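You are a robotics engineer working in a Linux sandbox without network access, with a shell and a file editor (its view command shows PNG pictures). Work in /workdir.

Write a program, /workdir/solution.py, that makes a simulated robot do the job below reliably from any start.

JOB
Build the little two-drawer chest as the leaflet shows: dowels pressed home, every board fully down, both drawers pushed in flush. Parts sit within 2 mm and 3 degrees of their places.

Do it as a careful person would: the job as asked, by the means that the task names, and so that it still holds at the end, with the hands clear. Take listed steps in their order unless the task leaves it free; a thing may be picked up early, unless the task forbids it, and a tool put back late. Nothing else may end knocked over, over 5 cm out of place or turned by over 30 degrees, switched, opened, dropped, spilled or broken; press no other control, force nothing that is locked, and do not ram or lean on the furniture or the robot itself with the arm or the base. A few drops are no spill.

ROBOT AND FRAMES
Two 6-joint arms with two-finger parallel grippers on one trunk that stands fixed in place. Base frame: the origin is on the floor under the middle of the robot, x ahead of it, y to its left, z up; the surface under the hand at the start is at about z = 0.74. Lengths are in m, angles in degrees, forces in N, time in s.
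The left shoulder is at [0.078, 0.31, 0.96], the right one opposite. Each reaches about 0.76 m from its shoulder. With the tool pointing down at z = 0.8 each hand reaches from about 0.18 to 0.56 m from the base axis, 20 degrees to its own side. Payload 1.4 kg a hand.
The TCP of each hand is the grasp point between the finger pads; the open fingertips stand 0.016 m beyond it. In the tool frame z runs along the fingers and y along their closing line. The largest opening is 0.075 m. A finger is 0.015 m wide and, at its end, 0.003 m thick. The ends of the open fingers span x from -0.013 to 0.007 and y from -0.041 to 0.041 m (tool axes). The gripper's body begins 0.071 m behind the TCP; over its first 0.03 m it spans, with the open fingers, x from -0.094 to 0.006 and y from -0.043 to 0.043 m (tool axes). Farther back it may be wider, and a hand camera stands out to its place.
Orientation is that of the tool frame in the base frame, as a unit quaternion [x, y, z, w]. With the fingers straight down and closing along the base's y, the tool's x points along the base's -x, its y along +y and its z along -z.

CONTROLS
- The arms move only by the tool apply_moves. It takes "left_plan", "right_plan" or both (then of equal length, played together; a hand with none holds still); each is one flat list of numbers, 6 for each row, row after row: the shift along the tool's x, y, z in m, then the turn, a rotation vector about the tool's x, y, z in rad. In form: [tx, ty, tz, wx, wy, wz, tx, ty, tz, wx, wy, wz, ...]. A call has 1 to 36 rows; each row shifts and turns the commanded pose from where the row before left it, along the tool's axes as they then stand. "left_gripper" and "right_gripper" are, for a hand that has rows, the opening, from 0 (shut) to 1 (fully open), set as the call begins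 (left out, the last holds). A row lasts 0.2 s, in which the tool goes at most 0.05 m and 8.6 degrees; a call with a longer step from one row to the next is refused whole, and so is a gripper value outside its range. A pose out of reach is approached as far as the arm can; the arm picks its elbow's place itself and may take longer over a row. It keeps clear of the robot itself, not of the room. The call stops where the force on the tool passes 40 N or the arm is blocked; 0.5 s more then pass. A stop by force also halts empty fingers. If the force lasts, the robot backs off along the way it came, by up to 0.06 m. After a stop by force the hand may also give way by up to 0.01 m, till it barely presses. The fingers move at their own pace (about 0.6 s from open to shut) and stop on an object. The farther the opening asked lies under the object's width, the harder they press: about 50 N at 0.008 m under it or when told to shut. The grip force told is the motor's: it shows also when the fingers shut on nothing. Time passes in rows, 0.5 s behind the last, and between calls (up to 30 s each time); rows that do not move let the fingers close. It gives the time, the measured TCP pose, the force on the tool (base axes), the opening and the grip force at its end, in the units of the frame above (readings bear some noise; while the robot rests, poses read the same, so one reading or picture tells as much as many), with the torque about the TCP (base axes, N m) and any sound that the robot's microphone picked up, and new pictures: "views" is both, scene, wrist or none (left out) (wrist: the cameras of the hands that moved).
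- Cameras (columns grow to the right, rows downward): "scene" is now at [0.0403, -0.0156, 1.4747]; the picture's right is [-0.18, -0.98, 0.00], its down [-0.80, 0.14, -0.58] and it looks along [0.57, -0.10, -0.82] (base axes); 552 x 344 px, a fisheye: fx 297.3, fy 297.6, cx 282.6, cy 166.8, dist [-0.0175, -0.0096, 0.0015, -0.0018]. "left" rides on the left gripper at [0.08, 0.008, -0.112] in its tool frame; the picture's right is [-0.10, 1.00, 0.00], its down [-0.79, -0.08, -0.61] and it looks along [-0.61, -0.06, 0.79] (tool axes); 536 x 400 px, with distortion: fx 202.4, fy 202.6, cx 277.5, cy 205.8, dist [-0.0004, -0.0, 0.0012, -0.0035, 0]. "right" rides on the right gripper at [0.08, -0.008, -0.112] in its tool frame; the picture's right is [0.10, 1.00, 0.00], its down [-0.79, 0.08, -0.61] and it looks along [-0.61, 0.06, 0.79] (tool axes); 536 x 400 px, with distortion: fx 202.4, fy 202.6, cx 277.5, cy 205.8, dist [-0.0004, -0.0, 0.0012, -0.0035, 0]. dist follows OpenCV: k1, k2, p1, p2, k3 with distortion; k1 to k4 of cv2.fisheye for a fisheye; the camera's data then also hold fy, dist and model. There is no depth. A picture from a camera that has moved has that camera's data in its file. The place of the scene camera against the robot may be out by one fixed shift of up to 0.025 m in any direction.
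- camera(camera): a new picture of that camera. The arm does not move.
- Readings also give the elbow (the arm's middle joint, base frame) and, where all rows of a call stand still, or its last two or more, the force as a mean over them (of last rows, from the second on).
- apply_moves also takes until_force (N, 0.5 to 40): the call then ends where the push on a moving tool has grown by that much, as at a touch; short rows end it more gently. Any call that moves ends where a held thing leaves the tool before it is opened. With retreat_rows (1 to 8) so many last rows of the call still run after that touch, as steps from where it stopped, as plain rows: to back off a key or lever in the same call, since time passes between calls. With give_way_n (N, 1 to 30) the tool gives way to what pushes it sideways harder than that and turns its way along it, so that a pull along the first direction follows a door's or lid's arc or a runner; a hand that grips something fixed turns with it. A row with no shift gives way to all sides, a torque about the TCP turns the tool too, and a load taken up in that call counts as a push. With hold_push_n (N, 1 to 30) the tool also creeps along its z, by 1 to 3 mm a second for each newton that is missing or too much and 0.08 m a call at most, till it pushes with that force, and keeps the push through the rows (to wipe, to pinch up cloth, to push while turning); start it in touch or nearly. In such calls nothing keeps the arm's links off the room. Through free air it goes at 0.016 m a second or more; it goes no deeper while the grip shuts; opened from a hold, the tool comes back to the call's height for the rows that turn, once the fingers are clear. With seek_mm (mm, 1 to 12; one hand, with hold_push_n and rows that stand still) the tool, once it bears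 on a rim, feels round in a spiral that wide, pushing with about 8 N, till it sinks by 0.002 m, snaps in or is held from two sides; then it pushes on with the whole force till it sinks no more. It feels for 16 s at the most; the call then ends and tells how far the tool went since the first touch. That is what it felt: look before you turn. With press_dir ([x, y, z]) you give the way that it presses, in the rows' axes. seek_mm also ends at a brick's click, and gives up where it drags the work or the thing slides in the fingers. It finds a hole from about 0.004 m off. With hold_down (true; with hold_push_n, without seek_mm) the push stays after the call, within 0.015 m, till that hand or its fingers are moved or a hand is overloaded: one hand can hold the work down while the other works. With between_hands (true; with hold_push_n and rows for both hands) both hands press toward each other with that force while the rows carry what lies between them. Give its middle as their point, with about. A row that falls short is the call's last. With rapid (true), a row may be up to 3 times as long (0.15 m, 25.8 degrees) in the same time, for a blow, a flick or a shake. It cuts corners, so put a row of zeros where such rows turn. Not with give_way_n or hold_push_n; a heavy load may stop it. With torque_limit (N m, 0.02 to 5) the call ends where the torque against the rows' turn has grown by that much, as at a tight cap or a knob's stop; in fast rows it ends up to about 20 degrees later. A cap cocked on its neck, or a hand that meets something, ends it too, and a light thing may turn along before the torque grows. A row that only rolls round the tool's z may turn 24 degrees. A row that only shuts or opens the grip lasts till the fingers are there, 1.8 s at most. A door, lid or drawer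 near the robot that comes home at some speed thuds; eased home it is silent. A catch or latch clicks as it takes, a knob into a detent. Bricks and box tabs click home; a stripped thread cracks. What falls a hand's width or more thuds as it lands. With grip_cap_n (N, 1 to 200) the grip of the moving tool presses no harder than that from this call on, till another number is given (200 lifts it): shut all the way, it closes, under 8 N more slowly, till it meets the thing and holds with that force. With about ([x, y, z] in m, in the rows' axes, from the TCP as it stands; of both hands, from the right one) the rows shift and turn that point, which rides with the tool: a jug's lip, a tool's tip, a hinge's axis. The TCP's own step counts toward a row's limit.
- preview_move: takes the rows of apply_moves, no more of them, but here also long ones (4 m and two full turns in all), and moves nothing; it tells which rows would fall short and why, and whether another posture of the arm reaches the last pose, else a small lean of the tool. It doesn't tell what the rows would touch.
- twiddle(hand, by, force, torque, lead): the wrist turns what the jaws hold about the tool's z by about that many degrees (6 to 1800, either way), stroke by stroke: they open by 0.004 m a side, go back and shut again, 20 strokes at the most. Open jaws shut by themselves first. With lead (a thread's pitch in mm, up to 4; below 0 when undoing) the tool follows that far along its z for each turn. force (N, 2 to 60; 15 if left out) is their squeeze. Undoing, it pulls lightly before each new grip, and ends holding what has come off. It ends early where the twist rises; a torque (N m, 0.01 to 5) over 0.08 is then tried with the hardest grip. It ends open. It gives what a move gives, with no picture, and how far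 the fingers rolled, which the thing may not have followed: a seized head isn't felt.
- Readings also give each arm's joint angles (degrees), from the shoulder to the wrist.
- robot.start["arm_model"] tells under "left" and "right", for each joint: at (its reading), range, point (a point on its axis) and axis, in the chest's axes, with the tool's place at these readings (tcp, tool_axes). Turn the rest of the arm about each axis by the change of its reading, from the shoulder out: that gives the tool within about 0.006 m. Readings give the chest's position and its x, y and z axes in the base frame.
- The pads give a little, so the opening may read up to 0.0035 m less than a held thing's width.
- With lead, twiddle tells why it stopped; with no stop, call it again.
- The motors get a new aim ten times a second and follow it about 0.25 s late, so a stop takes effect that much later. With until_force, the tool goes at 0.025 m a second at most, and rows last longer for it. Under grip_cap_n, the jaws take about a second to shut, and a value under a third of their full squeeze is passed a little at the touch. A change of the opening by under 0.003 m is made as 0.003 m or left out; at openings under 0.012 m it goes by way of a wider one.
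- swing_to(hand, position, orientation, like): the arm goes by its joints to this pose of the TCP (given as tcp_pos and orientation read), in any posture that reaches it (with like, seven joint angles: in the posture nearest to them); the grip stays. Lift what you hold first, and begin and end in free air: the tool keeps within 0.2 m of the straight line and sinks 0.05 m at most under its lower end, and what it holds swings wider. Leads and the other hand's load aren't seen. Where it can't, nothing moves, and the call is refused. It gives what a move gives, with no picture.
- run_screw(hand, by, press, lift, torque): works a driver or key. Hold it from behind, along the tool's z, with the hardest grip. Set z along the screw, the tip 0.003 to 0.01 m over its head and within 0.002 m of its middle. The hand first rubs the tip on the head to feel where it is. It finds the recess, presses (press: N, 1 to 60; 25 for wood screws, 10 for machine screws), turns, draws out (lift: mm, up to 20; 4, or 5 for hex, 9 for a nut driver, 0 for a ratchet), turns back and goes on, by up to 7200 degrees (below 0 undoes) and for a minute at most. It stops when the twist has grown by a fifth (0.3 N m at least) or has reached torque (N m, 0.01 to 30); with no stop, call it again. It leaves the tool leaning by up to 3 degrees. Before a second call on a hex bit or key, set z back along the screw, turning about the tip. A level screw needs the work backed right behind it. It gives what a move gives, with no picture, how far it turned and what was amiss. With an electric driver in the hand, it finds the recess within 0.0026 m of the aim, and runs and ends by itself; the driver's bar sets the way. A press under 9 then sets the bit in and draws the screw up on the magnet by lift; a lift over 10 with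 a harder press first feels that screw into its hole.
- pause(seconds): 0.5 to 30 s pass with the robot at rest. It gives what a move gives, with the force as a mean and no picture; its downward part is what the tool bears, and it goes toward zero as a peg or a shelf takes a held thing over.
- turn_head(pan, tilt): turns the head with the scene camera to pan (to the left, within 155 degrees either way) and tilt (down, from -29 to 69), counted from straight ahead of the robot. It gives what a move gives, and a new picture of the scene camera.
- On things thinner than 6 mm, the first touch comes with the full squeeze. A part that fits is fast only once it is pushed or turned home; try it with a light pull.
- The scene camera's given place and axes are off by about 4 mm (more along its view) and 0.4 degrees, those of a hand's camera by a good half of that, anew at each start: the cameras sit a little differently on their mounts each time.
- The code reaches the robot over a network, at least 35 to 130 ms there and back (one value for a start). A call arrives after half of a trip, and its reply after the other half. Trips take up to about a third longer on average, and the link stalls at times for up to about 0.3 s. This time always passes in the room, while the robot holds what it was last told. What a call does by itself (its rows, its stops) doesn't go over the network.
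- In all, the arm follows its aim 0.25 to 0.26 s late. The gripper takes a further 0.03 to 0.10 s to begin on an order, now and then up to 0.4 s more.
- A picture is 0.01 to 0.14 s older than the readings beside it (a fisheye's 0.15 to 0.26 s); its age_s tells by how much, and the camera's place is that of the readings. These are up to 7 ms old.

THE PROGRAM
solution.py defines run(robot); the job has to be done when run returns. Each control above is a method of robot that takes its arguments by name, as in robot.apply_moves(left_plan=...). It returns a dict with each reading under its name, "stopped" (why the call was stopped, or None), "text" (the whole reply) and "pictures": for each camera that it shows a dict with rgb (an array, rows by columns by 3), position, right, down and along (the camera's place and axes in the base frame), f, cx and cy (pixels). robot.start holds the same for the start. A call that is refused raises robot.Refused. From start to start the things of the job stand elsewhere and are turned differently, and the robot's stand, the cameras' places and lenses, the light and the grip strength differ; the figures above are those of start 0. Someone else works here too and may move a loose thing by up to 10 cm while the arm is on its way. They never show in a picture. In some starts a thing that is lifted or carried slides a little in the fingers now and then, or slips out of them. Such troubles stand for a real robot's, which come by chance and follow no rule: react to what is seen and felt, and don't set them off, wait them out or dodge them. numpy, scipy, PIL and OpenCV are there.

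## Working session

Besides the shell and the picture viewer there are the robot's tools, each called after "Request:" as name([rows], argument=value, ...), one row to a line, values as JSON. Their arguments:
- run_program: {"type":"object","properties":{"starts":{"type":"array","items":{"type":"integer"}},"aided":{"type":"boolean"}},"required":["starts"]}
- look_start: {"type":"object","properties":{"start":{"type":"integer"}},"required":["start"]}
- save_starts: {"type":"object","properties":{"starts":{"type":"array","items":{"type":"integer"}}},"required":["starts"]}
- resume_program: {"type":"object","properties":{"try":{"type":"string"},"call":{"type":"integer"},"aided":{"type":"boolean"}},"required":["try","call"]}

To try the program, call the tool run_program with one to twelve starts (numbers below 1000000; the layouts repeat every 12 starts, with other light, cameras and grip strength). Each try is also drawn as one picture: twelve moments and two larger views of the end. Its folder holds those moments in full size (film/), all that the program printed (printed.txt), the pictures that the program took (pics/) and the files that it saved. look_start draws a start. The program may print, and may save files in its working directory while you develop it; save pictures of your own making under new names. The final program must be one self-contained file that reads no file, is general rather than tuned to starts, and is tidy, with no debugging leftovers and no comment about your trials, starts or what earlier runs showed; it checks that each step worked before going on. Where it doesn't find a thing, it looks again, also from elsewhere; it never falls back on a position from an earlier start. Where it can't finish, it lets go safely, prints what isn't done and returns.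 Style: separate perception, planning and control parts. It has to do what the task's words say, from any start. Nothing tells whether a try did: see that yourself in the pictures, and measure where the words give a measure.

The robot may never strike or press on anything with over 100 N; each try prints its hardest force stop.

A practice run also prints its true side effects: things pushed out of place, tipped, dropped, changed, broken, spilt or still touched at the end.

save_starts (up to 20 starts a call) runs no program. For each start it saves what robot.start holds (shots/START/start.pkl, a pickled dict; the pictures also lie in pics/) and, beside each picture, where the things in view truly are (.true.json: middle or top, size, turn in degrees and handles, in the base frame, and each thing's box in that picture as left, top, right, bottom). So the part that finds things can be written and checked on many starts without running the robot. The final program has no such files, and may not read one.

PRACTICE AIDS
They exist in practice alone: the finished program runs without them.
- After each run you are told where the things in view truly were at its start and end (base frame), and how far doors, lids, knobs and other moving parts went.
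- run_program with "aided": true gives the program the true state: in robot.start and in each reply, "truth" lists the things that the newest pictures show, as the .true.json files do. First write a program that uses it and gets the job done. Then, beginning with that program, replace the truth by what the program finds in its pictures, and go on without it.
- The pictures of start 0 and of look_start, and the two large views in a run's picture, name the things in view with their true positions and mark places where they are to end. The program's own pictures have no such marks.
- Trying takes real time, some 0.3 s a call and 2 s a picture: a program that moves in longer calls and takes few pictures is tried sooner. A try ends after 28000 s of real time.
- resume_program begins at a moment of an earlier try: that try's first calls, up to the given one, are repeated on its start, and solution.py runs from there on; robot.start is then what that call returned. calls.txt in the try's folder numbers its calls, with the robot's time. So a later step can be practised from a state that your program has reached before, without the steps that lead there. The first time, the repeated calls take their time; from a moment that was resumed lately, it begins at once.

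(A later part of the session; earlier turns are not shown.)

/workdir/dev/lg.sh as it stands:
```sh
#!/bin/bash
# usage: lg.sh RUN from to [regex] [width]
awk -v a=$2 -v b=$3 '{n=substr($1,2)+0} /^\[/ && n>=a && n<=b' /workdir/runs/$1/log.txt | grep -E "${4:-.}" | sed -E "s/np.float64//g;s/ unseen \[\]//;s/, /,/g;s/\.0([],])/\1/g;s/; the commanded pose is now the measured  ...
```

View /tmp/a.png

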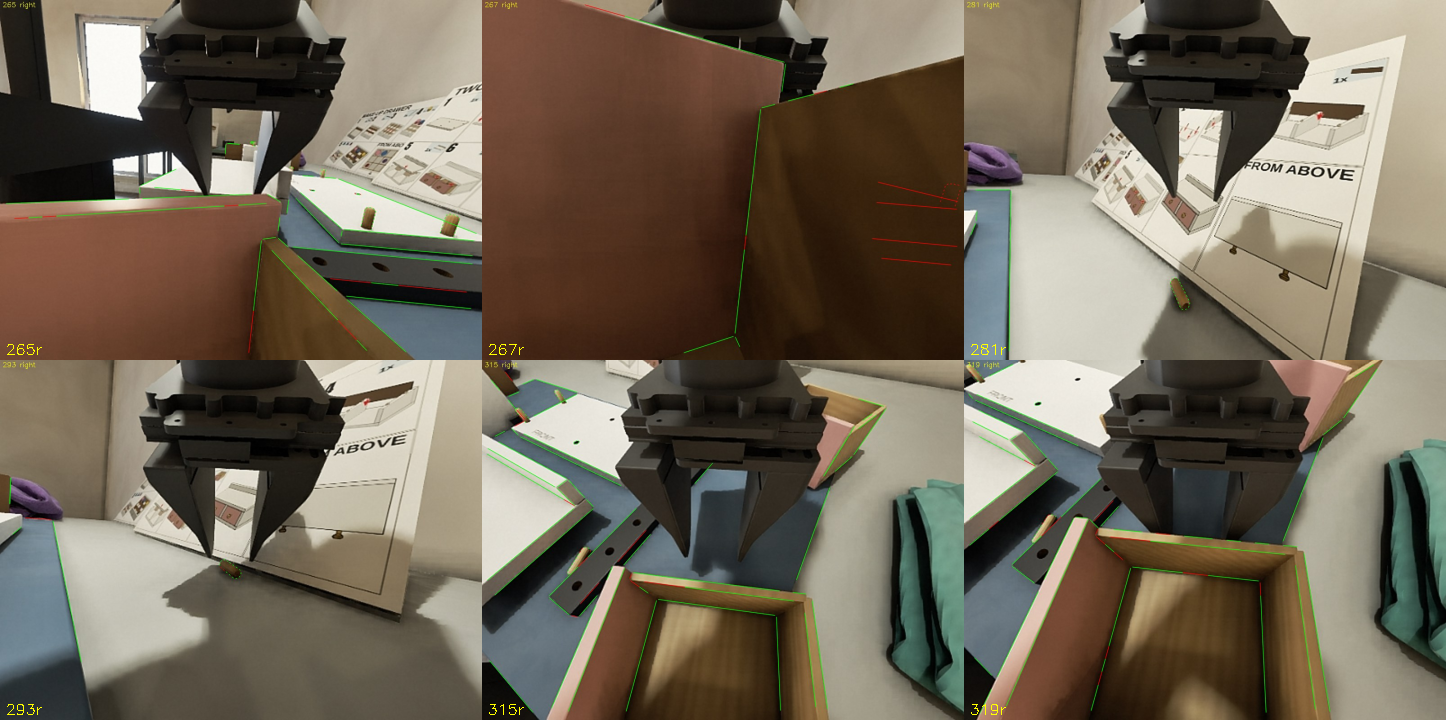

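```bash
cd /workdir; grep -n -A42 "^class Solids" src/*.py | cut -d- -f3- | cut -c1-170; for p in 98:967 98:991 101:819 102:900; do s=${p%:*}; n=${p#*:}; echo "--- $s"; dev/lg.sh 030_start$s $((n-12)) $((n)) 'hover|glide' 170 | tail -5; done
```

```text
src/d_vision.py:76:class Solids:
    """The boxes of some parts as they stand, for rays and distances."""

    def __init__(self, parts, bulk=True):
        rows = [(part, lo, hi, colour) for part in parts for lo, hi, colour in part.boxes + part.bulk * bulk]
        self.parts = [row[0] for row in rows]
        self.axes = np.array([part.pose[:3, :3] for part in self.parts]).reshape(-1, 3, 3)
        self.middle = np.array([apply(part.pose, (lo + hi) / 2) for part, lo, hi, _ in rows]).reshape(-1, 3)
        self.half = np.array([(hi - lo) / 2 for _, lo, hi, _ in rows]).reshape(-1, 3)
        self.colour = np.array([row[3] for row in rows] + [OTHER])

    def cast(self, origin, rays):
        """For each ray the depth of the first hit, the box (-1 for none) and its face."""
        shape = rays.shape[:-1]
        rays = rays.reshape(-1, 3).astype(np.float32)
        start = np.einsum('bji,bj->bi', self.axes, origin - self.middle)
        enters, leave = [], np.inf
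        for axis in range(3):
            slope = 1 / (rays @ self.axes[:, :, axis].T.astype(np.float32) + np.float32(1e-9))
            middle = -start[:, axis].astype(np.float32) * slope
            reach = self.half[:, axis].astype(np.float32) * np.abs(slope)
            enters.append(middle - reach)
            leave = np.minimum(leave, middle + reach)
        enter = np.maximum(np.maximum(enters[0], enters[1]), enters[2])
        enter[(enter > leave) | (enter < 0.02)] = np.inf
        box = enter.argmin(axis=1)
        row = np.arange(len(box))
        depth = enter[row, box]
        face = np.argmax([e[row, box] for e in enters], axis=0)
        none = np.isinf(depth)
        return depth.reshape(shape), np.where(none, -1, box).reshape(shape), np.where(none, 0, face).reshape(shape)

    def distance(self, points, far=0.04, steep=1.0):
        """Signed distance of each point from the nearest box, up to a limit; heights count steep times."""
        flat = points.reshape(-1, 3).astype(np.float32)
        order = np.argsort(flat[:, 1])
        x, y, z = ordered = np.ascontiguousarray(flat[order].T)
        least = np.full(len(flat), far, np.float32)
        reach = np.einsum('bij,bj->bi', np.abs(self.axes), self.half) + far
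        low, high = self.middle - reach, self.middle + reach
        for b in np.flatnonzero(np.all((high > ordered.min(axis=1)) & (low < ordered.max(axis=1)), axis=1)):
            i, j = np.searchsorted(y, np.float32([low[b, 1], high[b, 1]]))
            near = i + np.flatnonzero((z[i:j] < high[b, 2]) & (x[i:j] > low[b, 0]) & (x[i:j] < high[b, 0]))
--- 98
963 glide drawer ([-172,74,28],[-0,2.7,-5]) [-4,0,-1]
964 glide drawer ([-154.9,65.2,28.8],[0,2.8,-0.4]) [-3,0,0]
965 glide drawer ([-125.6,63.7,27.3],[0,2.5,0.1]) [-3,0,0]
966 glide drawer ([-123.8,62.9,19.9],[0.1,1.8,0.3]) [-3,1,5]
967 glide drawer ([-124.2,62.8,17.9],[0,1.3,0.2]) [0,0,4]
--- 98
987 glide drawer ([-174.5,74.9,27.6],[-0.1,2.8,-5]) [-3,0,-1]
988 glide drawer ([-152.5,64.3,30.1],[0,2.7,-0.1]) [-3,0,-1]
989 glide drawer ([-126.6,63.2,26.9],[0.1,2.8,0.1]) [-3,1,-1]
990 glide drawer ([-124.4,64.3,20.4],[-0.1,1.7,0.3]) [-2,-1,2]
991 glide drawer ([-124.2,64.2,18.2],[0.1,1.5,0.1]) [-6,1,4]
--- 101
816 hover drawer ([-195.4,70.5,28.7],[0,2.5,-5.1]) ([-57.2,68,62],-6,2) q [-9,-4,140,45,-2,-92]
818 glide drawer ([-193.6,72.2,30.1],[0.1,4.2,-5.6]) [-4,0,8]
819 glide drawer ([-193.3,71.4,29.5],[0.1,4,-5.7]) [-2,2,11]
--- 102
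896 glide drawer ([-188.4,70.3,28.5],[-0.1,3.2,-5.1]) [-3,-3,5]
897 glide drawer ([-183.3,70.7,29.1],[0.2,2.7,-5.2]) [0,0,-1]
898 glide drawer ([-183.8,71,27.8],[-1.4,2.6,-4.8]) [-3,-4,0]
899 glide drawer ([-181.4,71.6,28.9],[-1,4.1,-5.7]) [-2,5,8]
900 glide drawer ([-181.1,71.6,28.5],[-0.7,4,-5.7]) [-3,5,4]
```

```bash
cd /workdir; for s in 96 97 98 99 100 101 102 103 104 105 106 107; do echo -n "$s: "; awk '/== hand_over/{f=1;printf " "} /fingers|TROUBLE/{f=0} f&&/look lr/{ if ($0 ~ /unseen.*\(.dowel., \([0-9]+, [0-9]+\)\)\] \(.held/) printf "x"; else printf "."}' runs/030_start$s/log.txt; echo; done; grep -n -A32 "^def observe" src/d_vision.py src/f_search.py | cut -d- -f3- | cut -c1-170
```

```text
96:  .... .... .... .... ....
97:  .... .... .... .... xxxx .xx xxx. xxx. xxx xxx xxx .... xxx. xxxx xxxx xxx. xxx.
98:  ..xx .... ...x xx.. .... .... ....
99:  xxxx ....  .... .... .... ....
100:  xx.. .... .... .... .... ....  ....
101:  .... .... .... .... ....
102:  .... x... .x.x .... .... ....
103:  .... .... .... .... xxxx xxxx xxxx xxxx .... ....
104:  .... .... .... .... .... ....
105:  .... .... .... .... .... ....
106:  xxxx .... xx.. .... ....
107:  .xx. .... .... .... .... .... ....
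src/d_vision.py:365:def observe(pictures, parts, blockers):
    """Refines the cameras and all parts but the first; does so anew if one of them has strayed."""
    before = [(thing, thing.pose, thing.cov) for thing in pictures + parts + blockers]
    seen = refine(pictures, parts, parts[1:], blockers)
    places = {part: seek(pictures, part, [rest for rest in parts if rest is not part] + blockers) for part in parts[1:]}
    strays = {part: place for part, place in places.items() if place is not None}
    if strays:
        for thing, place, cov in before:
            thing.pose, thing.cov = strays.get(thing, place), cov
        for part in strays:
            part.stir(1)
        seen = refine(pictures, parts, parts[1:], blockers)
    for part, (looked, found) in pictures[0].counts.items():
        missing = looked >= 25 and found < 0.3 * looked and all(picture.sound for picture in pictures)
        part.lost = bool(part.boxes) and part not in seen and (part.lost or missing)
    return seen


def foresee(picture, part, base, blockers):
    """How uncertain the corners of a part would be against a base, going by one picture that is yet to be taken."""
    outline = Outline(picture, [part, base], Solids([part, base, *blockers], bulk=False))
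    noise = np.hypot(outline.noise, 0.3 * MM * np.linalg.norm(outline.slope, axis=1))
    J = outline.jacobian(part.pose) / (noise * np.where(outline.sides[:, 0] == outline.sides[:, 1], 2, 1))[:, None]
    prior = np.linalg.inv(part.play + spread(1.5, 1.5, 1.5, 0.5, 0.5, 0.5) * (1 if part.hand else 0.2))
    cov = sum(np.linalg.inv(J[outline.owner == i].T @ J[outline.owner == i] + prior) for i in (0, 1))
    levers = np.array([np.c_[np.eye(3), np.cross(np.eye(3), corner).T] for corner in part.shell(1.0)])
    return np.sqrt(np.einsum('nij,jk,nik->n', levers, cov, levers).mean())
```

```bash
cd /workdir; dev/lg.sh 030_start103 283 720 '==|TROUBLE' 130 | grep -v recover | head -40; grep -n "look lr.*unseen.*dowel" runs/030_start103/log.txt | head -3 | cut -c1-60; grep -n "look lr.*unseen.*dowel" runs/030_start99/log.txt | head -3 | cut -c1-160; grep -n "look lr.*unseen.*dowel" runs/030_start106/log.txt | head -3 | cut -c1-160
```

```text
283 == pick [286.6,-49.5,-2.6] [291.2,-46.1,-5] left -2.9 True known 4 empty 4
290 == still_there [-93.1,-210.2,4.2] True
290 == take drawer ([-134,-280,0.3],[-0.1,-0.1,0]) ([-83.9,-280.6,36],0,0) left -0.2 [56.7,52.6,60.7] [ 0.21  0.   -0.98]
301 == set_down drawer ([-133,-324,0],[0,0,0])
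311 == still_there [-92.6,-210.3,4.3] True
311 == take drawer ([-132.6,-323.5,0.1],[-0,-0,0.2]) ([-82.7,-323.6,36],0,0) right -0.2 [4,-3.3,70.7] [ 0.    0.21 -0.98]
322 == set_down drawer ([-109,-324.1,0],[0,0,0.1])
330 == pick [-92.6,-210.3,4.3] [-92.7,-210.4,4] left -1.5 True known 4 empty 4
345 == lay_out ('left',[2.8,0.4,11.7],[-0.06,1,-0.03],30.0)
352 == pick [-129.5,-90,43.9] [-128.6,-89.8,44] right -0.2 False known 5 empty 4
365 == hand_over ('right',[10.5,-0.1,11.4],[0.99,-0,-0.1],10.5)
383 == insert ('left',[-0.4,0.2,17],[0.2,0.01,0.98],14.0) (-42,127.5)
389 == drive ('left',[-0.6,0.1,17.2],[0.17,0.01,0.98],13.5) (-42,127.5)
394 == join dowel ([-42.2,127.6,21],[-0,0,-0]) ([43.2,127.3,21],131,1) ([85,0.5,0.5],[0,0,0.1]) ([86,-0.5,8],0,0)
394 == pick [-73.5,-200.8,4.1] [-72.5,-200.8,4] left -2.0 True known 4 empty 3
402 == lay_out ('left',[4.6,0.8,11],[-0.13,0.99,-0.05],30.0)
409 == pick [-108.9,-31.1,44.1] [-107.6,-31.1,44] right -0.6 False known 4 empty 3
422 == hand_over ('right',[7.5,-0.1,10.5],[0.96,0,-0.28],13.5)
446 == hand_over ('left',[0.7,0.2,20],[0.16,0.01,0.99],11.0)
466 == hand_over ('right',[11.1,-0,11.7],[0.95,0,0.31],9.5)
487 == insert ('left',[-0.2,0.2,16.7],[0.18,0.01,0.98],14.5) (30,127.5)
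497 == drive ('left',[-0.3,0.2,16.8],[0.17,0.01,0.99],14.0) (30,127.5)
502 == join dowel ([29.5,127.3,20.9],[0,-0,-0]) ([115.2,127,21],108,179) ([84.9,0.4,0.4],[0,-0.1,0.1]) ([85,-0.5,8],0,0)
502 == pick [-47.7,-263.7,3.7] [43,0.2,21] right -2.5 True known 3 empty 2
511 TROUBLE the right fingers have missed their hold
517 == still_there [-52.3,-158.4,4.5] True
517 == take top ([-99.3,0.4,25],[-0.1,-0.2,0]) ([-99,0.7,45],0,0) left -0.2 [61.5,3.3,35.7] [ 0.   -0.21 -0.98]
527 == set_down top ([-100,30,25],[0,0,0])
537 == nudge [-52.3,-158.4,4.5] [-51.8,-158.1,4] left -6.8 known 2 empty 2
546 == pick [-69.8,-157.7,3.8] [-69.8,-158.8,4] right -2.8 True known 2 empty 2
556 == lay_out ('right',[4.6,-0.2,12.8],[0.01,1,0.01],30.0)
563 == pick [-129.8,-61.4,44] [-130.1,-60.7,44] right -0.2 False known 2 empty 2
573 == hand_over ('right',[11.5,-0.1,11.3],[0.99,-0,-0.15],9.5)
592 == insert ('left',[0.1,0.1,17.5],[0.31,0,0.95],13.5) (30,-127.5)
611 == drive ('left',[-0.2,0,17.8],[0.3,-0,0.95],13.0) (30,-127.5)
616 == join dowel ([30.5,-127.7,21.1],[0.1,-0,-0.1]) ([115.8,-128,21],148,178) ([85,0.7,0.5],[-0,0.1,0.1]) ([86,-0.5,8],0,0)
616 == nudge [290.5,-45.3,-4.8] [291.2,-46.1,-5] left -13.6 known 1 empty 1
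629 == pick [279.9,-36.1,-2.7] [281.3,-40.9,-5] left -1.4 True known 1 empty 1
647 == lay_out ('left',[3.5,0.5,12.4],[0.61,0.01,-0.79],19.0)
654 == pick [-132.5,-36.2,44.2] [-132.7,-40.7,44] right -0.2 False known 1 empty 1
239:[369 721s] look lr [(192, 224), (232, 289)] unseen [('do
241:[371 724s] look lr [(198, 234), (208, 268)] unseen [('do
243:[375 728s] look lr [(200, 232), (192, 249)] unseen [('do
52:[77 172s] look lr [(208, 231), (215, 262)] unseen [('dowel', (16, 4))] ('held', (20, 12), [7.3, -0.1, 11.8], [0.96, -0.01, -0.27])
54:[81 178s] look lr [(201, 221), (195, 238)] unseen [('dowel', (15, 3))] ('held', (22, 15), [7.2, -0.1, 11.8], [0.96, -0.01, -0.27])
56:[86 185s] look lr [(194, 214), (171, 210)] unseen [('dowel', (14, 4))] ('held', (18, 14), [7.2, -0.1, 11.9], [0.96, -0.01, -0.27])
68:[93 185s] look lr [(188, 209), (253, 275)] unseen [('dowel', (11, 0))] ('held', (26, 25), [8.7, -0.1, 10.8], [0.99, 0.01, -0.1])
70:[98 191s] look lr [(204, 231), (232, 252)] unseen [('dowel', (12, 1))] ('held', (24, 22), [8.8, -0.1, 10.9], [1.0, 0.01, -0.1])
72:[103 198s] look lr [(197, 221), (220, 239)] unseen [('dowel', (12, 2))] ('held', (23, 19), [8.8, -0.1, 11.1], [0.99, 0.0, -0.1])
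```

```bash
cd /workdir; wc -l src/*.py; ls dev | head -100; cat dev/mk.sh; cat dev/y3.py; cat dev/ed.py
```

```text
   118 src/a_geometry.py
   171 src/b_kit.py
   148 src/c_arm.py
   391 src/d_vision.py
    97 src/e_calibration.py
   235 src/f_search.py
   167 src/g_grips.py
   411 src/h_planner.py
   232 src/i_control.py
   194 src/j_survey.py
   183 src/k_board.py
   264 src/l_dowels.py
   184 src/m_carcass.py
   147 src/n_drawers.py
   122 src/z_job.py
    19 src/zz_run.py
  3083 total
bot1.py
cal1.py
cal2.py
cal3.py
cell0.py
cr.py
crop.py
dbg.py
drift.py
e1.py
e2.py
e3.py
e4.py
e5.py
e6.py
e7.py
ed.py
env.py
fitkin.py
fr.py
g1.py
g2.py
geo.py
hooks.py
innov.py
jt.py
jumps.py
kin.py
lay.py
lg.sh
lib0.py
mk.sh
mk_all.sh
mock.py
mock2.py
mont.py
presses.py
presses2.py
probe.py
replay.py
ser.py
stiff.py
t1.py
t10.py
t11.py
t12.py
t13.py
t14.py
t2.py
t20.py
t21.py
t22.py
t23.py
t24.py
t25.py
t26.py
t27.py
t28.py
t29.py
t3.py
t30.py
t31.py
t32.py
t33.py
t34.py
t35.py
t36.py
t37.py
t38.py
t39.py
t4.py
t40.py
t41.py
t42.py
t43.py
t44.py
t45.py
t5.py
t6.py
t7.py
t8.py
t9.py
tr.py
view.py
x1.py
x2.py
x3.py
x4.py
x5.py
x6.py
x7.py
x8.py
y1.py
y2.py
y3.py
y4.py
y9.py
#!/bin/bash
# usage: mk.sh files... : dev build of solution.py
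cd /workdir; cat src/[a-z]_*.py dev/dbg.py dev/probe.py dev/hooks.py "$@" > solution.py; python3 -m py_compile solution.py
def run(robot): stages(robot,['set_dowels','stand_uprights','fit_back','put_top_on','slide_drawers_in','put_board_back',lambda j:j.rig.park(*HANDS)])
def sub(f,a,b):
    f='/workdir/'+f; s=open(f).read(); assert a in s,(f,a); open(f,'w').write(s.replace(a,b,1))
def cut(f,a,b,new):
    f='/workdir/'+f; s=open(f).read(); i=s.index(a); j=s.index(b,i) if b else len(s); open(f,'w').write(s[:i]+new+s[j:])
import glob as _g
for _f in _g.glob('/workdir/src/[a-z]_*.py'): globals()[_f.split('/')[-1][0].upper()]='src/'+_f.split('/')[-1]
```

```bash
cd /workdir; cat src/i_control.py
```

```text
# ======================================================================================
# Control: moving the soft arms, gripping, pressing and looking
# ======================================================================================

def rows_along(hand, joints):
    tools = [forward(q, hand) for q in joints]
    return np.array([step_between(a, b) for a, b in zip(tools, tools[1:])])


def paced(paths, steps):
    """Joint angles, row by row, along the hands' paths: with given row lengths, starting and ending gently."""
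    moves = np.array([rows_along(hand, path) for hand, path in paths.items()])
    sizes = np.maximum(np.linalg.norm(moves[..., :3], axis=2), np.linalg.norm(moves[..., 3:], axis=2) / 3.2).max(axis=0)
    run = np.r_[0, np.cumsum(sizes / steps + 1e-9)]
    for count in itertools.count(1):
        speeds = np.minimum(1, np.minimum(np.arange(1, count + 1) / 2, np.arange(count, 0, -1) / 3))
        if speeds.sum() >= run[-1]:
            break
    marks = np.r_[0, np.cumsum(speeds), speeds.sum()] * run[-1] / speeds.sum()
    return {hand: np.array([np.interp(marks, run, column) for column in path.T]).T for hand, path in paths.items()}


def parked(hand):
    """Joint angles that keep a hand out of the way and out of the scene camera's view."""
    side = 1 if hand == 'left' else -1
    return backward(pose([0.28, side * 0.53, 0.97], tool_axes(side * 20 * DEG, 15 * DEG)), hand)


class Rig:
    """Works the robot, and keeps the world and the calibration in step with it."""

    def __init__(self, robot, world):
        self.robot, self.world = robot, world
        self.arms = {hand: Arm(hand, robot.start) for hand in HANDS}
        lenses = {hand: Picture(robot.start['pictures'][hand], hand) for hand in HANDS}
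        self.cal = Calibration({hand: inverse(forward(arm.q, hand)) @ lenses[hand].given for hand, arm in self.arms.items()})
        self.plan = Planner(world, self.cal, self.arms, lenses)
        self.tool = self.plan.tool
        self.onlooker = None

    def call(self, name, **arguments):
        try:
            reply = getattr(self.robot, name)(**arguments)
        except self.robot.Refused as refusal:
            raise Trouble(f'{name} was refused: {refusal}')
        for hand, arm in self.arms.items():
            if hand + '_tcp_pos' in reply:
                moved = arm.read(reply)
                if moved > 0.15 * DEG:
                    self.cal.travelled(hand, moved)
        if reply.get('stopped'):
            self.forget_command(*HANDS)
        self.carry()
        return reply

    def carry(self):
        for part in self.world.parts():
            if part.hand:
                part.pose = self.tool(part.hand) @ part.grip

    def send(self, joints, opening=None, **options):
        """One call of rows through the joint angles of one or both hands; raises Trouble if they do not all run."""
        for hand, path in joints.items():
            options[hand + '_plan'] = rows_along(hand, path).ravel().tolist()
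            if opening is not None:
                options[hand + '_gripper'] = float(np.clip(opening / FULL_OPENING, 0, 1))
            self.arms[hand].command = path[-1]
        try:
            reply = self.call('apply_moves', **options)
            fault = reply['stopped'] or next((key for key in reply if 'hand out of reach' in key), None)
            if fault:
                raise Trouble(fault)
        except Trouble:
            self.forget_command(*HANDS)
            raise
        return reply

    def hold_still(self, *hands, rows=1, **options):
        return self.send({hand: [self.arms[hand].command] * (rows + 1) for hand in hands}, **options)

    def forget_command(self, *hands):
        for arm in map(self.arms.get, hands):
            arm.command, arm.command_known, arm.sag = arm.q, False, np.zeros(6)

    def follow(self, paths, steps, opening=None):
        joints = paced({hand: np.vstack([self.arms[hand].command, path]) for hand, path in paths.items()}, steps)
        for first in range(0, min(map(len, joints.values())) - 1, 36):
            self.send({hand: path[first:first + 37] for hand, path in joints.items()}, opening)

    def regain_command(self, hand):
        """Puts the command where the arm is, after a call that has left it unknown."""
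        arm = self.arms[hand]
        if not arm.command_known:
            tool, arm.command = forward(arm.q, hand), arm.q
            with contextlib.suppress(Trouble):
                self.call('swing_to', hand=hand, position=tool[:3, 3].tolist(),
                          orientation=Rotation.from_matrix(tool[:3, :3]).as_quat().tolist())
            arm.command_known = True

    def move(self, hand, goal, opening=None, wary=False):
        """Takes a hand to some joint angles along a free way, and tells if it got there; if wary, it stops short of a tight spot."""
        arm, load = self.arms[hand], self.world.load(hand)
        if not np.all(np.isfinite(goal)):
            raise Trouble(f'the {hand} hand does not reach')
        self.onlooker = None if hand == self.onlooker else self.onlooker
        self.regain_command(hand)
        opening = None if load else opening
        path, clear = self.plan.route(hand, goal, max(arm.width, opening or 0))
        stop = np.flatnonzero(clear[:np.flatnonzero(clear < 0.011).max(initial=0)] > 0.015).max(initial=0)
        short = wary and stop > 6
        if short:
            path, clear = path[:stop + 1], clear[:stop + 1]
        steps = np.clip(1.2 * np.minimum(clear[1:], clear[:-1]), 0.008, 0.03 if load else 0.04)
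        fade = np.clip(np.linspace(4, -4, len(path)), 0, 1)[:, None]
        last = np.clip((path[-1] - path[max(-4, -len(path))]) / STICKING, -1, 1)
        path = path + fade * (arm.command - arm.q) + fade[::-1] * 0.8 * STICKING * last
        arm.sag = np.zeros(6)
        self.follow({hand: path[1:]}, steps, opening)
        if np.abs(arm.command - arm.q).max() > 2.2 * DEG:
            self.forget_command(hand)
        return not short

    def travel(self, hand, tool, opening=None):
        """Takes a hand to a pose, with a look before any tight spot."""
        if not self.move(hand, self.cal.joints(hand, tool), opening, wary=True):
            self.look(hand)
            self.move(hand, self.cal.joints(hand, tool), opening)

    def go(self, hand, tool, opening=None):
        """Takes a hand to a pose, with the other one out of its way."""
        if self.plan.near(hand, tool):
            self.park(other(hand))
        self.travel(hand, tool, opening)

    def park(self, *hands):
        for hand in hands:
            if np.abs(self.arms[hand].q - parked(hand)).max() > 5 * DEG:
                self.move(hand, parked(hand))

    def course(self, hand, goal, force=(0, 0, 0), point=TIP_MIDDLE):
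        """Commands that move a hand straight to a pose, leading each joint by its friction and by a force to be added."""
        self.regain_command(hand)
        arm = self.arms[hand]
        start, shares = self.tool(hand) @ pose(point), np.linspace(0, 1, 9)
        tools = np.array([blend(start, goal @ pose(point), share) for share in shares]) @ pose(-point)
        path = self.cal.joints(hand, tools, arm.sense)
        way = path[-1] - path[0]
        path += self.cal.joints(hand, goal, np.where(np.abs(way) > 0.15 * DEG, np.sign(way), arm.sense)) - path[-1]
        if not np.all(np.isfinite(path)):
            raise Trouble(f'the {hand} hand does not reach')
        moving = np.abs(way) > np.array([0.03, 0.03, 0.04, 0.06, 0.08, 0.25]) * DEG
        lead = arm.command - arm.q
        taut = (lead - arm.sag) * np.sign(way) > 0.5 * STICKING
        lead = np.where(moving & ~taut, arm.sag + STICKING * np.sign(way), lead)
        extra = jacobian(path[-1], hand, point)[:3].T @ self.cal.board()[:3, :3] @ force / STIFFNESS
        path = path[1:] + lead + shares[1:, None] * extra
        path[-1] = np.where(moving, path[-1], arm.command + extra)
        return path

    def glide(self, hand, goal, step=0.008, **options):
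        self.follow({hand: self.course(hand, goal, **options)}, step)

    def is_at(self, hand, goal, point, within, way, turn):
        """Whether a point of a hand is where the goal puts it; along a given way it may be further off."""
        error = apply(self.tool(hand), point) - apply(goal, point)
        askew = np.linalg.norm(step_between(self.tool(hand), goal)[3:])
        return np.linalg.norm(error - 0.6 * (error @ way) * way) < within and askew < turn

    def settle(self, hand, goal, point=TIP_MIDDLE, within=0.0008, tries=4, way=UP, turn=DEG):
        """Corrects a hand until it is at its goal, or has had so many tries."""
        for _ in range(tries):
            if self.is_at(hand, goal, point, within, way, turn):
                break
            self.glide(hand, goal, point=point)

    def relax(self, *hands):
        """Takes back the commands to where the arms are, so that they no longer push."""
        for hand in hands:
            self.regain_command(hand)
        self.follow({hand: [self.arms[hand].q] for hand in hands}, 0.015)
        for hand in hands:
            self.arms[hand].sag = np.zeros(6)

    def rise(self, hand, height, step=0.01):
        """Lifts a hand straight up, or as nearly so as the arm can."""
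        self.glide(hand, self.cal.tool(hand, self.plan.lifted(hand, self.arms[hand].q, height)), step)

    def press(self, hand, force, rows=8, **options):
        """Presses straight down, and tells if something snapped home."""
        try:
            reply = self.call('apply_moves', hold_push_n=force, press_dir=(-self.tool(hand)[2, :3]).tolist(),
                              **{hand + '_plan': [0.0] * 6 * rows}, **options)
        finally:
            self.forget_command(hand)
            self.world.chest.stir(1)
        return 'snap' in str(reply.get('heard'))

    def set_fingers(self, hand, opening, **options):
        self.hold_still(hand, opening=opening, **options)
        return self.arms[hand].width

    def release(self, hand, opening):
        load = self.world.load(hand)
        if load:
            load.hand = load.errand = None
        self.set_fingers(hand, opening)
        self.world.chest.stir(0.5)

    def look(self, *hands):
        """Takes pictures, also with an onlooker's camera, and refines all by them; tells the pictures and the parts seen."""
        hands += (self.onlooker,) * (self.onlooker not in (None, *hands))
        reply = self.hold_still(*hands, views='wrist')
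        pictures = [Picture(reply['pictures'][hand], hand) for hand in hands]
        for picture in pictures:
            arm = self.arms[picture.hand]
            picture.pose, picture.cov, _ = self.cal.expect(arm.hand, arm.q, arm.sense)
        blockers = [self.world.room] + [self.plan.hand(hand) for hand in HANDS]
        tools = {hand: self.tool(hand) for hand in HANDS}
        parts = self.world.parts()
        seen = observe(pictures, parts, blockers)
        for picture in pictures:
            picture.blockers, picture.solids = blockers, Solids(parts + blockers[1:])
            tools[picture.hand] = picture.pose @ self.cal.fingers[picture.hand]
            if picture.sound:
                self.cal.learn(picture.hand, self.arms[picture.hand].q, self.arms[picture.hand].sense, picture)
        for part in seen:
            if part.hand:
                part.grip = inverse(tools[part.hand]) @ part.pose
        self.carry()
        return pictures, seen
```

```bash
cd /workdir; cat src/l_dowels.py
```

```text
# ======================================================================================
# The job: the dowels
# ======================================================================================

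DEEP, SHALLOW = 0.0155, 0.0105
DOWEL_SINKS = 0.011
DOWEL_IN_HAND = spread(1.5, 0.3, 1.5, 1.5, 5, 1.5)


class Dowelling:
    """Picks up the dowels, stands them up by passing them from hand to hand, and presses them into the plinth."""

    def __init__(self, bench):
        self.bench, self.survey, self.rig, self.world, self.plan = bench, bench.survey, bench.rig, bench.world, bench.plan
        self.empty = list(HOLES)
        self.misses = []

    def mouth(self, hole):
        return apply(self.world.chest.pose, np.array([*hole, PLINTH_TOP]) * MM)

    def ease_at(self, hand, hole):
        """How easily a hand presses a dowel into a hole, and how far it leans for that."""
        options = [(standing_grips(self.mouth(hole) + [0, 0, 0.022], DEEP, [lean]), lean) for lean in (12, 18, 24)]
        return max((self.plan.ease(hand, grips.tools).max() - (lean - 12) / 5, lean * DEG) for grips, lean in options)

    def holes_of(self, hand):
        """The empty holes that a hand serves about as well as the other one; those it serves far better come first."""
        lead = {hole: max(self.ease_at(hand, hole)[0], -20) - max(self.ease_at(other(hand), hole)[0], -20) for hole in self.empty}
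        return sorted((hole for hole in self.empty if lead[hole] > -1), key=lambda hole: -lead[hole])

    def advance(self):
        """Does the next thing toward one more dowel in the plinth."""
        dowel = next((dowel for dowel in self.world.dowels if dowel.hand), None)
        if dowel is None:
            return self.take_next()
        holes, overlap = self.holes_of(dowel.hand), self.overlap(dowel)
        upright = dowel.grip[2, 2] > 0.8 and 0.0115 < overlap < 0.019
        for hole in holes if upright else ():
            choice = self.way_to_insert(dowel, hole)
            if choice.score > -7:
                return self.insert(dowel, hole, choice)
        if abs(dowel.grip[1, 2]) > 0.5 or dowel.grip[2, 2] < -0.7 or overlap > 0.016 or not self.hand_over(dowel):
            self.lay_out(dowel)
        return None

    @staticmethod
    def overlap(dowel):
        """How much of a held dowel's length is not clear of the fingers, counted from its held end."""
        along = np.arange(-0.015, 0.0151, 0.0005)
        points = apply(dowel.grip, along[:, None] * UP) * [1, 0, 1]
        between = Solids([make_hand('', 0, np.eye(4))]).distance(points) < 0.0002
        return along[between].max(initial=-0.015) + 0.015

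    def way_to_take(self, hand, dowel, squeeze, ignore=()):
        if stands(dowel):
            grips = standing_grips(dowel.pose[:3, 3], *((DEEP, (12, 20, 28)) if self.holes_of(hand) else (SHALLOW, (36, 28))))
        elif squeeze:
            return self.plan.squeeze(hand, dowel, ignore)
        else:
            grips = free_end_grips(dowel.pose)
        return self.plan.choose(hand, grips, [np.eye(4)], [dowel, *ignore])

    def choose_dowel(self, ignore=()):
        """The worth of the loose dowel that is best taken next, the dowel, the way to take it, and whether that is a mere squeeze."""
        serves = {hand: bool(self.holes_of(hand)) for hand in HANDS}
        best = (-np.inf, None, Choice(), False)
        for squeeze in (False, True):
            for dowel, hand in itertools.product(self.world.loose_dowels(), HANDS):
                if squeeze and (best[0] > -3.5 or stands(dowel)):
                    continue
                choice = self.way_to_take(hand, dowel, squeeze, ignore)
                direct = serves[hand] if stands(dowel) else serves[other(hand)]
                worth = choice.score - 2.5 * squeeze - 1.5 * (not direct and not squeeze) + 2 * stands(dowel) - 2 * self.missed(dowel)
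                best = max(best, (worth, dowel, choice, squeeze), key=lambda option: option[0])
        return best

    def missed(self, dowel):
        return sum(np.linalg.norm(dowel.pose[:3, 3] - miss) < 0.007 for miss in self.misses)

    def take_next(self):
        """Takes the handiest loose dowel; if none is handy, looks for more or nudges one."""
        if not self.world.loose_dowels():
            self.survey.find_dowels(len(self.empty))
        worth, dowel, choice, squeeze = self.choose_dowel()
        if worth < -6 and len(self.world.loose_dowels()) < len(self.empty):
            self.survey.find_dowels(len(self.empty), views=5)
            worth, dowel, choice, squeeze = self.choose_dowel()
        if worth < -6 and self.clear_way(worth):
            return None
        if worth < -6:
            pushes = [(self.plan.nudge(hand, loose), loose) for loose in self.world.loose_dowels() for hand in HANDS if not stands(loose)]
            push, loose = max(pushes, key=lambda pair: pair[0].score - 2 * self.missed(pair[1]), default=(Choice(), None))
            if push and push.score - 2 * self.missed(loose) > worth - 1:
                return self.nudge(loose, push)
        if not choice:
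            self.world.dowels = []
            raise Trouble('no loose dowel can be taken')
        return self.pick(dowel, choice, squeeze)

    def clear_way(self, worth):
        """Moves a drawer or the top aside if that makes a dowel much easier to take, and tells if there was such a move to try."""
        for part in [*self.world.drawers, self.world.top]:
            if Solids([part]).distance(np.array([dowel.pose[:3, 3] for dowel in self.world.loose_dowels()] + [9 * UP]), 0.1).min() < 0.07:
                better, dowel, free, squeeze = self.choose_dowel([part])
                spare = better - max(worth + 2, -7)
                for place, choice in self.plan.asides(part, dowel.pose[:3, 3]) if spare > 0 else ():
                    here, part.pose = part.pose, place
                    loss, part.pose = free.score - self.way_to_take(free.hand, dowel, squeeze).score, here
                    if loss < min(spare, 1) + 0.5:
                        if self.survey.still_there(dowel):
                            self.bench.take(part, choice, place)
                            self.bench.deliver(part)
                        return True
        return False

    def approach(self, dowel, choice, replan):
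        """Brings a hand over a dowel and looks; tells the choice as it stands then, or None if the dowel is gone."""
        planned = dowel.pose
        self.misses.append(planned[:3, 3])
        self.rig.go(choice.hand, raised(choice.tool, 0.04), choice.opening)
        dowel.stir(0 if stands(dowel) else 0.6)
        known = list(self.world.dowels)
        self.survey.update_dowels(self.rig.look(choice.hand)[0][0], np.repeat(planned[:2, 3], 2) + [-0.07, 0.07, -0.07, 0.07])
        if dowel not in self.world.dowels or self.world.lost():
            return None
        if self.world.dowels != known or np.linalg.norm(step_between(planned, dowel.pose)[:5] * [1, 1, 1, 0.015, 0.015]) > 0.002:
            choice = replan()
            if choice.score < -9:
                return None
            self.rig.go(choice.hand, raised(choice.tool, 0.04), choice.opening)
        return choice

    def nudge(self, dowel, push):
        push = self.approach(dowel, push, lambda: self.plan.nudge(push.hand, dowel))
        if push:
            self.bench.line_up(push.hand, lambda: push.tool, 0.012, within=0.0012)
            self.rig.glide(push.hand, raised(push.tool, -0.0015), 0.004)
            self.rig.glide(push.hand, raised(push.end, -0.0015), 0.003)
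            self.world.dowels.remove(dowel)
            self.rig.rise(push.hand, 0.035)
            self.survey.find_dowels(len(self.world.loose_dowels()) + 1, (dowel.pose + push.end - push.tool)[:3, 3], 4)

    def pick(self, dowel, choice, squeeze):
        hand = choice.hand
        choice = self.approach(dowel, choice, lambda: self.way_to_take(hand, dowel, squeeze))
        if not choice:
            return
        planned = dowel.pose

        def aim():
            return shifted(choice.tool, (dowel.pose - planned)[:3, 3] * [1, 1, stands(dowel)])

        self.bench.line_up(hand, aim, 0.019 if stands(dowel) else 0.011)
        self.rig.glide(hand, raised(aim(), 0 if stands(dowel) else -0.0015), 0.005)
        self.world.dowels.remove(dowel)
        self.clamp(hand, dowel)
        self.world.dowels.append(dowel)
        hole = next((hole for hole in self.empty if np.linalg.norm(self.mouth(hole)[:2] - planned[:2, 3]) < 0.004), None)
        if hole and stands(dowel):
            self.drive(dowel, hole)
        else:
            self.rig.rise(hand, 0.04)
            self.check_hold(dowel)

    def clamp(self, hand, dowel):
        width, tool = self.bench.grip(hand, 0.008, 0.03), self.rig.tool(hand)
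        if width < 0.0053:
            raise Trouble(f'the {hand} fingers hold something thinner than a dowel')
        grip = inverse(tool) @ dowel.pose
        if abs(grip[1, 2]) > 0.5:
            grip[:3, 2] = np.cross([0, 1, 0], tool[2, :3])
        dowel.hand, dowel.grip = hand, clamped(grip, width > 0.02)
        dowel.pose = tool @ dowel.grip

    def check_hold(self, dowel):
        return self.bench.check_hold(dowel, DOWEL_IN_HAND)

    def lay_out(self, dowel):
        """Lays a held dowel on the loose top, where there is room to take it by one end."""
        hand = dowel.hand
        tool, place = self.plan.laying(dowel, hand if self.holes_of(other(hand)) else other(hand))
        self.rig.go(hand, raised(tool, 0.03))
        self.rig.look(hand)
        self.rig.settle(hand, raised(tool, 0.008), within=0.002)
        self.rig.glide(hand, raised(tool, -0.001), 0.004)
        self.rig.release(hand, self.rig.arms[hand].width + 0.01)
        dowel.pose = pose([*dowel.pose[:2, 3], place[2, 3]], place[:3, :3])
        dowel.doubt(spread(3, 3, 0.4, 1, 1, 8))
        self.rig.rise(hand, 0.035)
        self.rig.look(hand)

    def hand_over(self, dowel):
        giver, taker = dowel.hand, other(dowel.hand)
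        holes = self.holes_of(taker)
        leans, overlap = ([self.ease_at(taker, holes[0])[1]], DEEP) if holes else ([50 * DEG, 75 * DEG], SHALLOW)
        meeting = self.plan.meeting(dowel, leans, overlap)
        if meeting is None:
            return False
        giving, taking, lean = meeting
        self.rig.go(giver, giving)
        self.check_hold(dowel)
        self.rig.travel(taker, shifted(taking, 0.05 * dowel.pose[:3, 2]), 0.02)
        wanted = axial_grip(lean, min(overlap, 0.028 - self.overlap(dowel)))

        def aim():
            options = spun(dowel.pose @ FLIP, 360) @ inverse(wanted)
            return options[np.argmax(np.sum(options[:, :3, :3] * taking[:3, :3], axis=(1, 2)))]

        for gap in (0.032, overlap + 0.004, overlap + 0.004):
            self.rig.look(*HANDS)
            self.rig.settle(taker, shifted(aim(), gap * dowel.pose[:3, 2]), way=dowel.pose[:3, 2])
        self.rig.glide(taker, aim(), 0.005)
        self.rig.settle(taker, aim(), within=0.0012, tries=2, way=np.zeros(3))
        self.rig.look(*HANDS)
        self.clamp(taker, dowel)
        dowel.doubt(DOWEL_IN_HAND / 2, self.rig.tool(taker))
        self.rig.set_fingers(giver, 0.02)
        self.rig.glide(giver, shifted(self.rig.tool(giver), 0.04 * unit(0.5 * dowel.pose[:3, 2] - self.rig.tool(giver)[:3, 2])))
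        self.rig.look(*HANDS)
        self.rig.park(giver)
        self.check_hold(dowel)
        return True

    def way_to_insert(self, dowel, hole):
        grips = Grips(0.01, [(tool, 0) for tool in spun(pose(self.mouth(hole) + DOWEL_END) @ FLIP, 48) @ inverse(dowel.grip)])
        grips.merits = -np.abs(self.plan.cal.joints(dowel.hand, grips.tools)[:, 4]) * 6
        return self.plan.choose(dowel.hand, grips, [np.eye(4)])

    def insert(self, dowel, hole, choice):
        hand = dowel.hand
        self.rig.go(hand, raised(choice.tool, 0.025))
        self.check_hold(dowel)
        foot = apply(dowel.grip, DOWEL_END)
        self.bench.line_up(hand, lambda: plumb(choice.tool, dowel.grip, self.mouth(hole)), 0.004, foot, tries=6)
        snapped = self.rig.press(hand, 22, seek_mm=6)
        if not snapped:
            self.rig.relax(hand)
            self.check_hold(dowel)
            off = apply(dowel.pose, DOWEL_END) - self.mouth(hole)
            if off[2] > -0.003 or np.linalg.norm(off[:2]) > 0.007:
                self.rig.rise(hand, 0.012 - off[2])
                raise Trouble('the dowel has not found its hole')
        self.drive(dowel, hole, snapped)

    def drive(self, dowel, hole, snapped=False):
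        """Presses a dowel that is in its hole home, lets go, and measures how far it stands out."""
        hand, chest = dowel.hand, self.world.chest
        home = pose(np.array([*hole, PLINTH_TOP]) * MM + DOWEL_END - DOWEL_SINKS * UP)
        snapped = snapped or self.rig.press(hand, 28, rows=15)
        self.rig.relax(hand)
        self.rig.release(hand, 0.02)
        dowel.pose = chest.pose @ raised(home, 0 if snapped else 0.002)
        dowel.doubt(spread(1, 1, 0.5 if snapped else 3, 0.5, 0.5, 0.5))
        self.rig.rise(hand, 0.035)
        seen = dowel in self.rig.look(hand)[1]
        if not seen and not snapped:
            self.world.dowels.remove(dowel)
            self.survey.find_dowels(len(self.world.loose_dowels()) + 1, self.mouth(hole), 3)
        elif dowel.pose[2, 3] < home[2, 3] + (0.002 if snapped else 0.001):
            self.empty.remove(hole)
            self.world.dowels.remove(dowel)
            chest.join(dowel, home)
```

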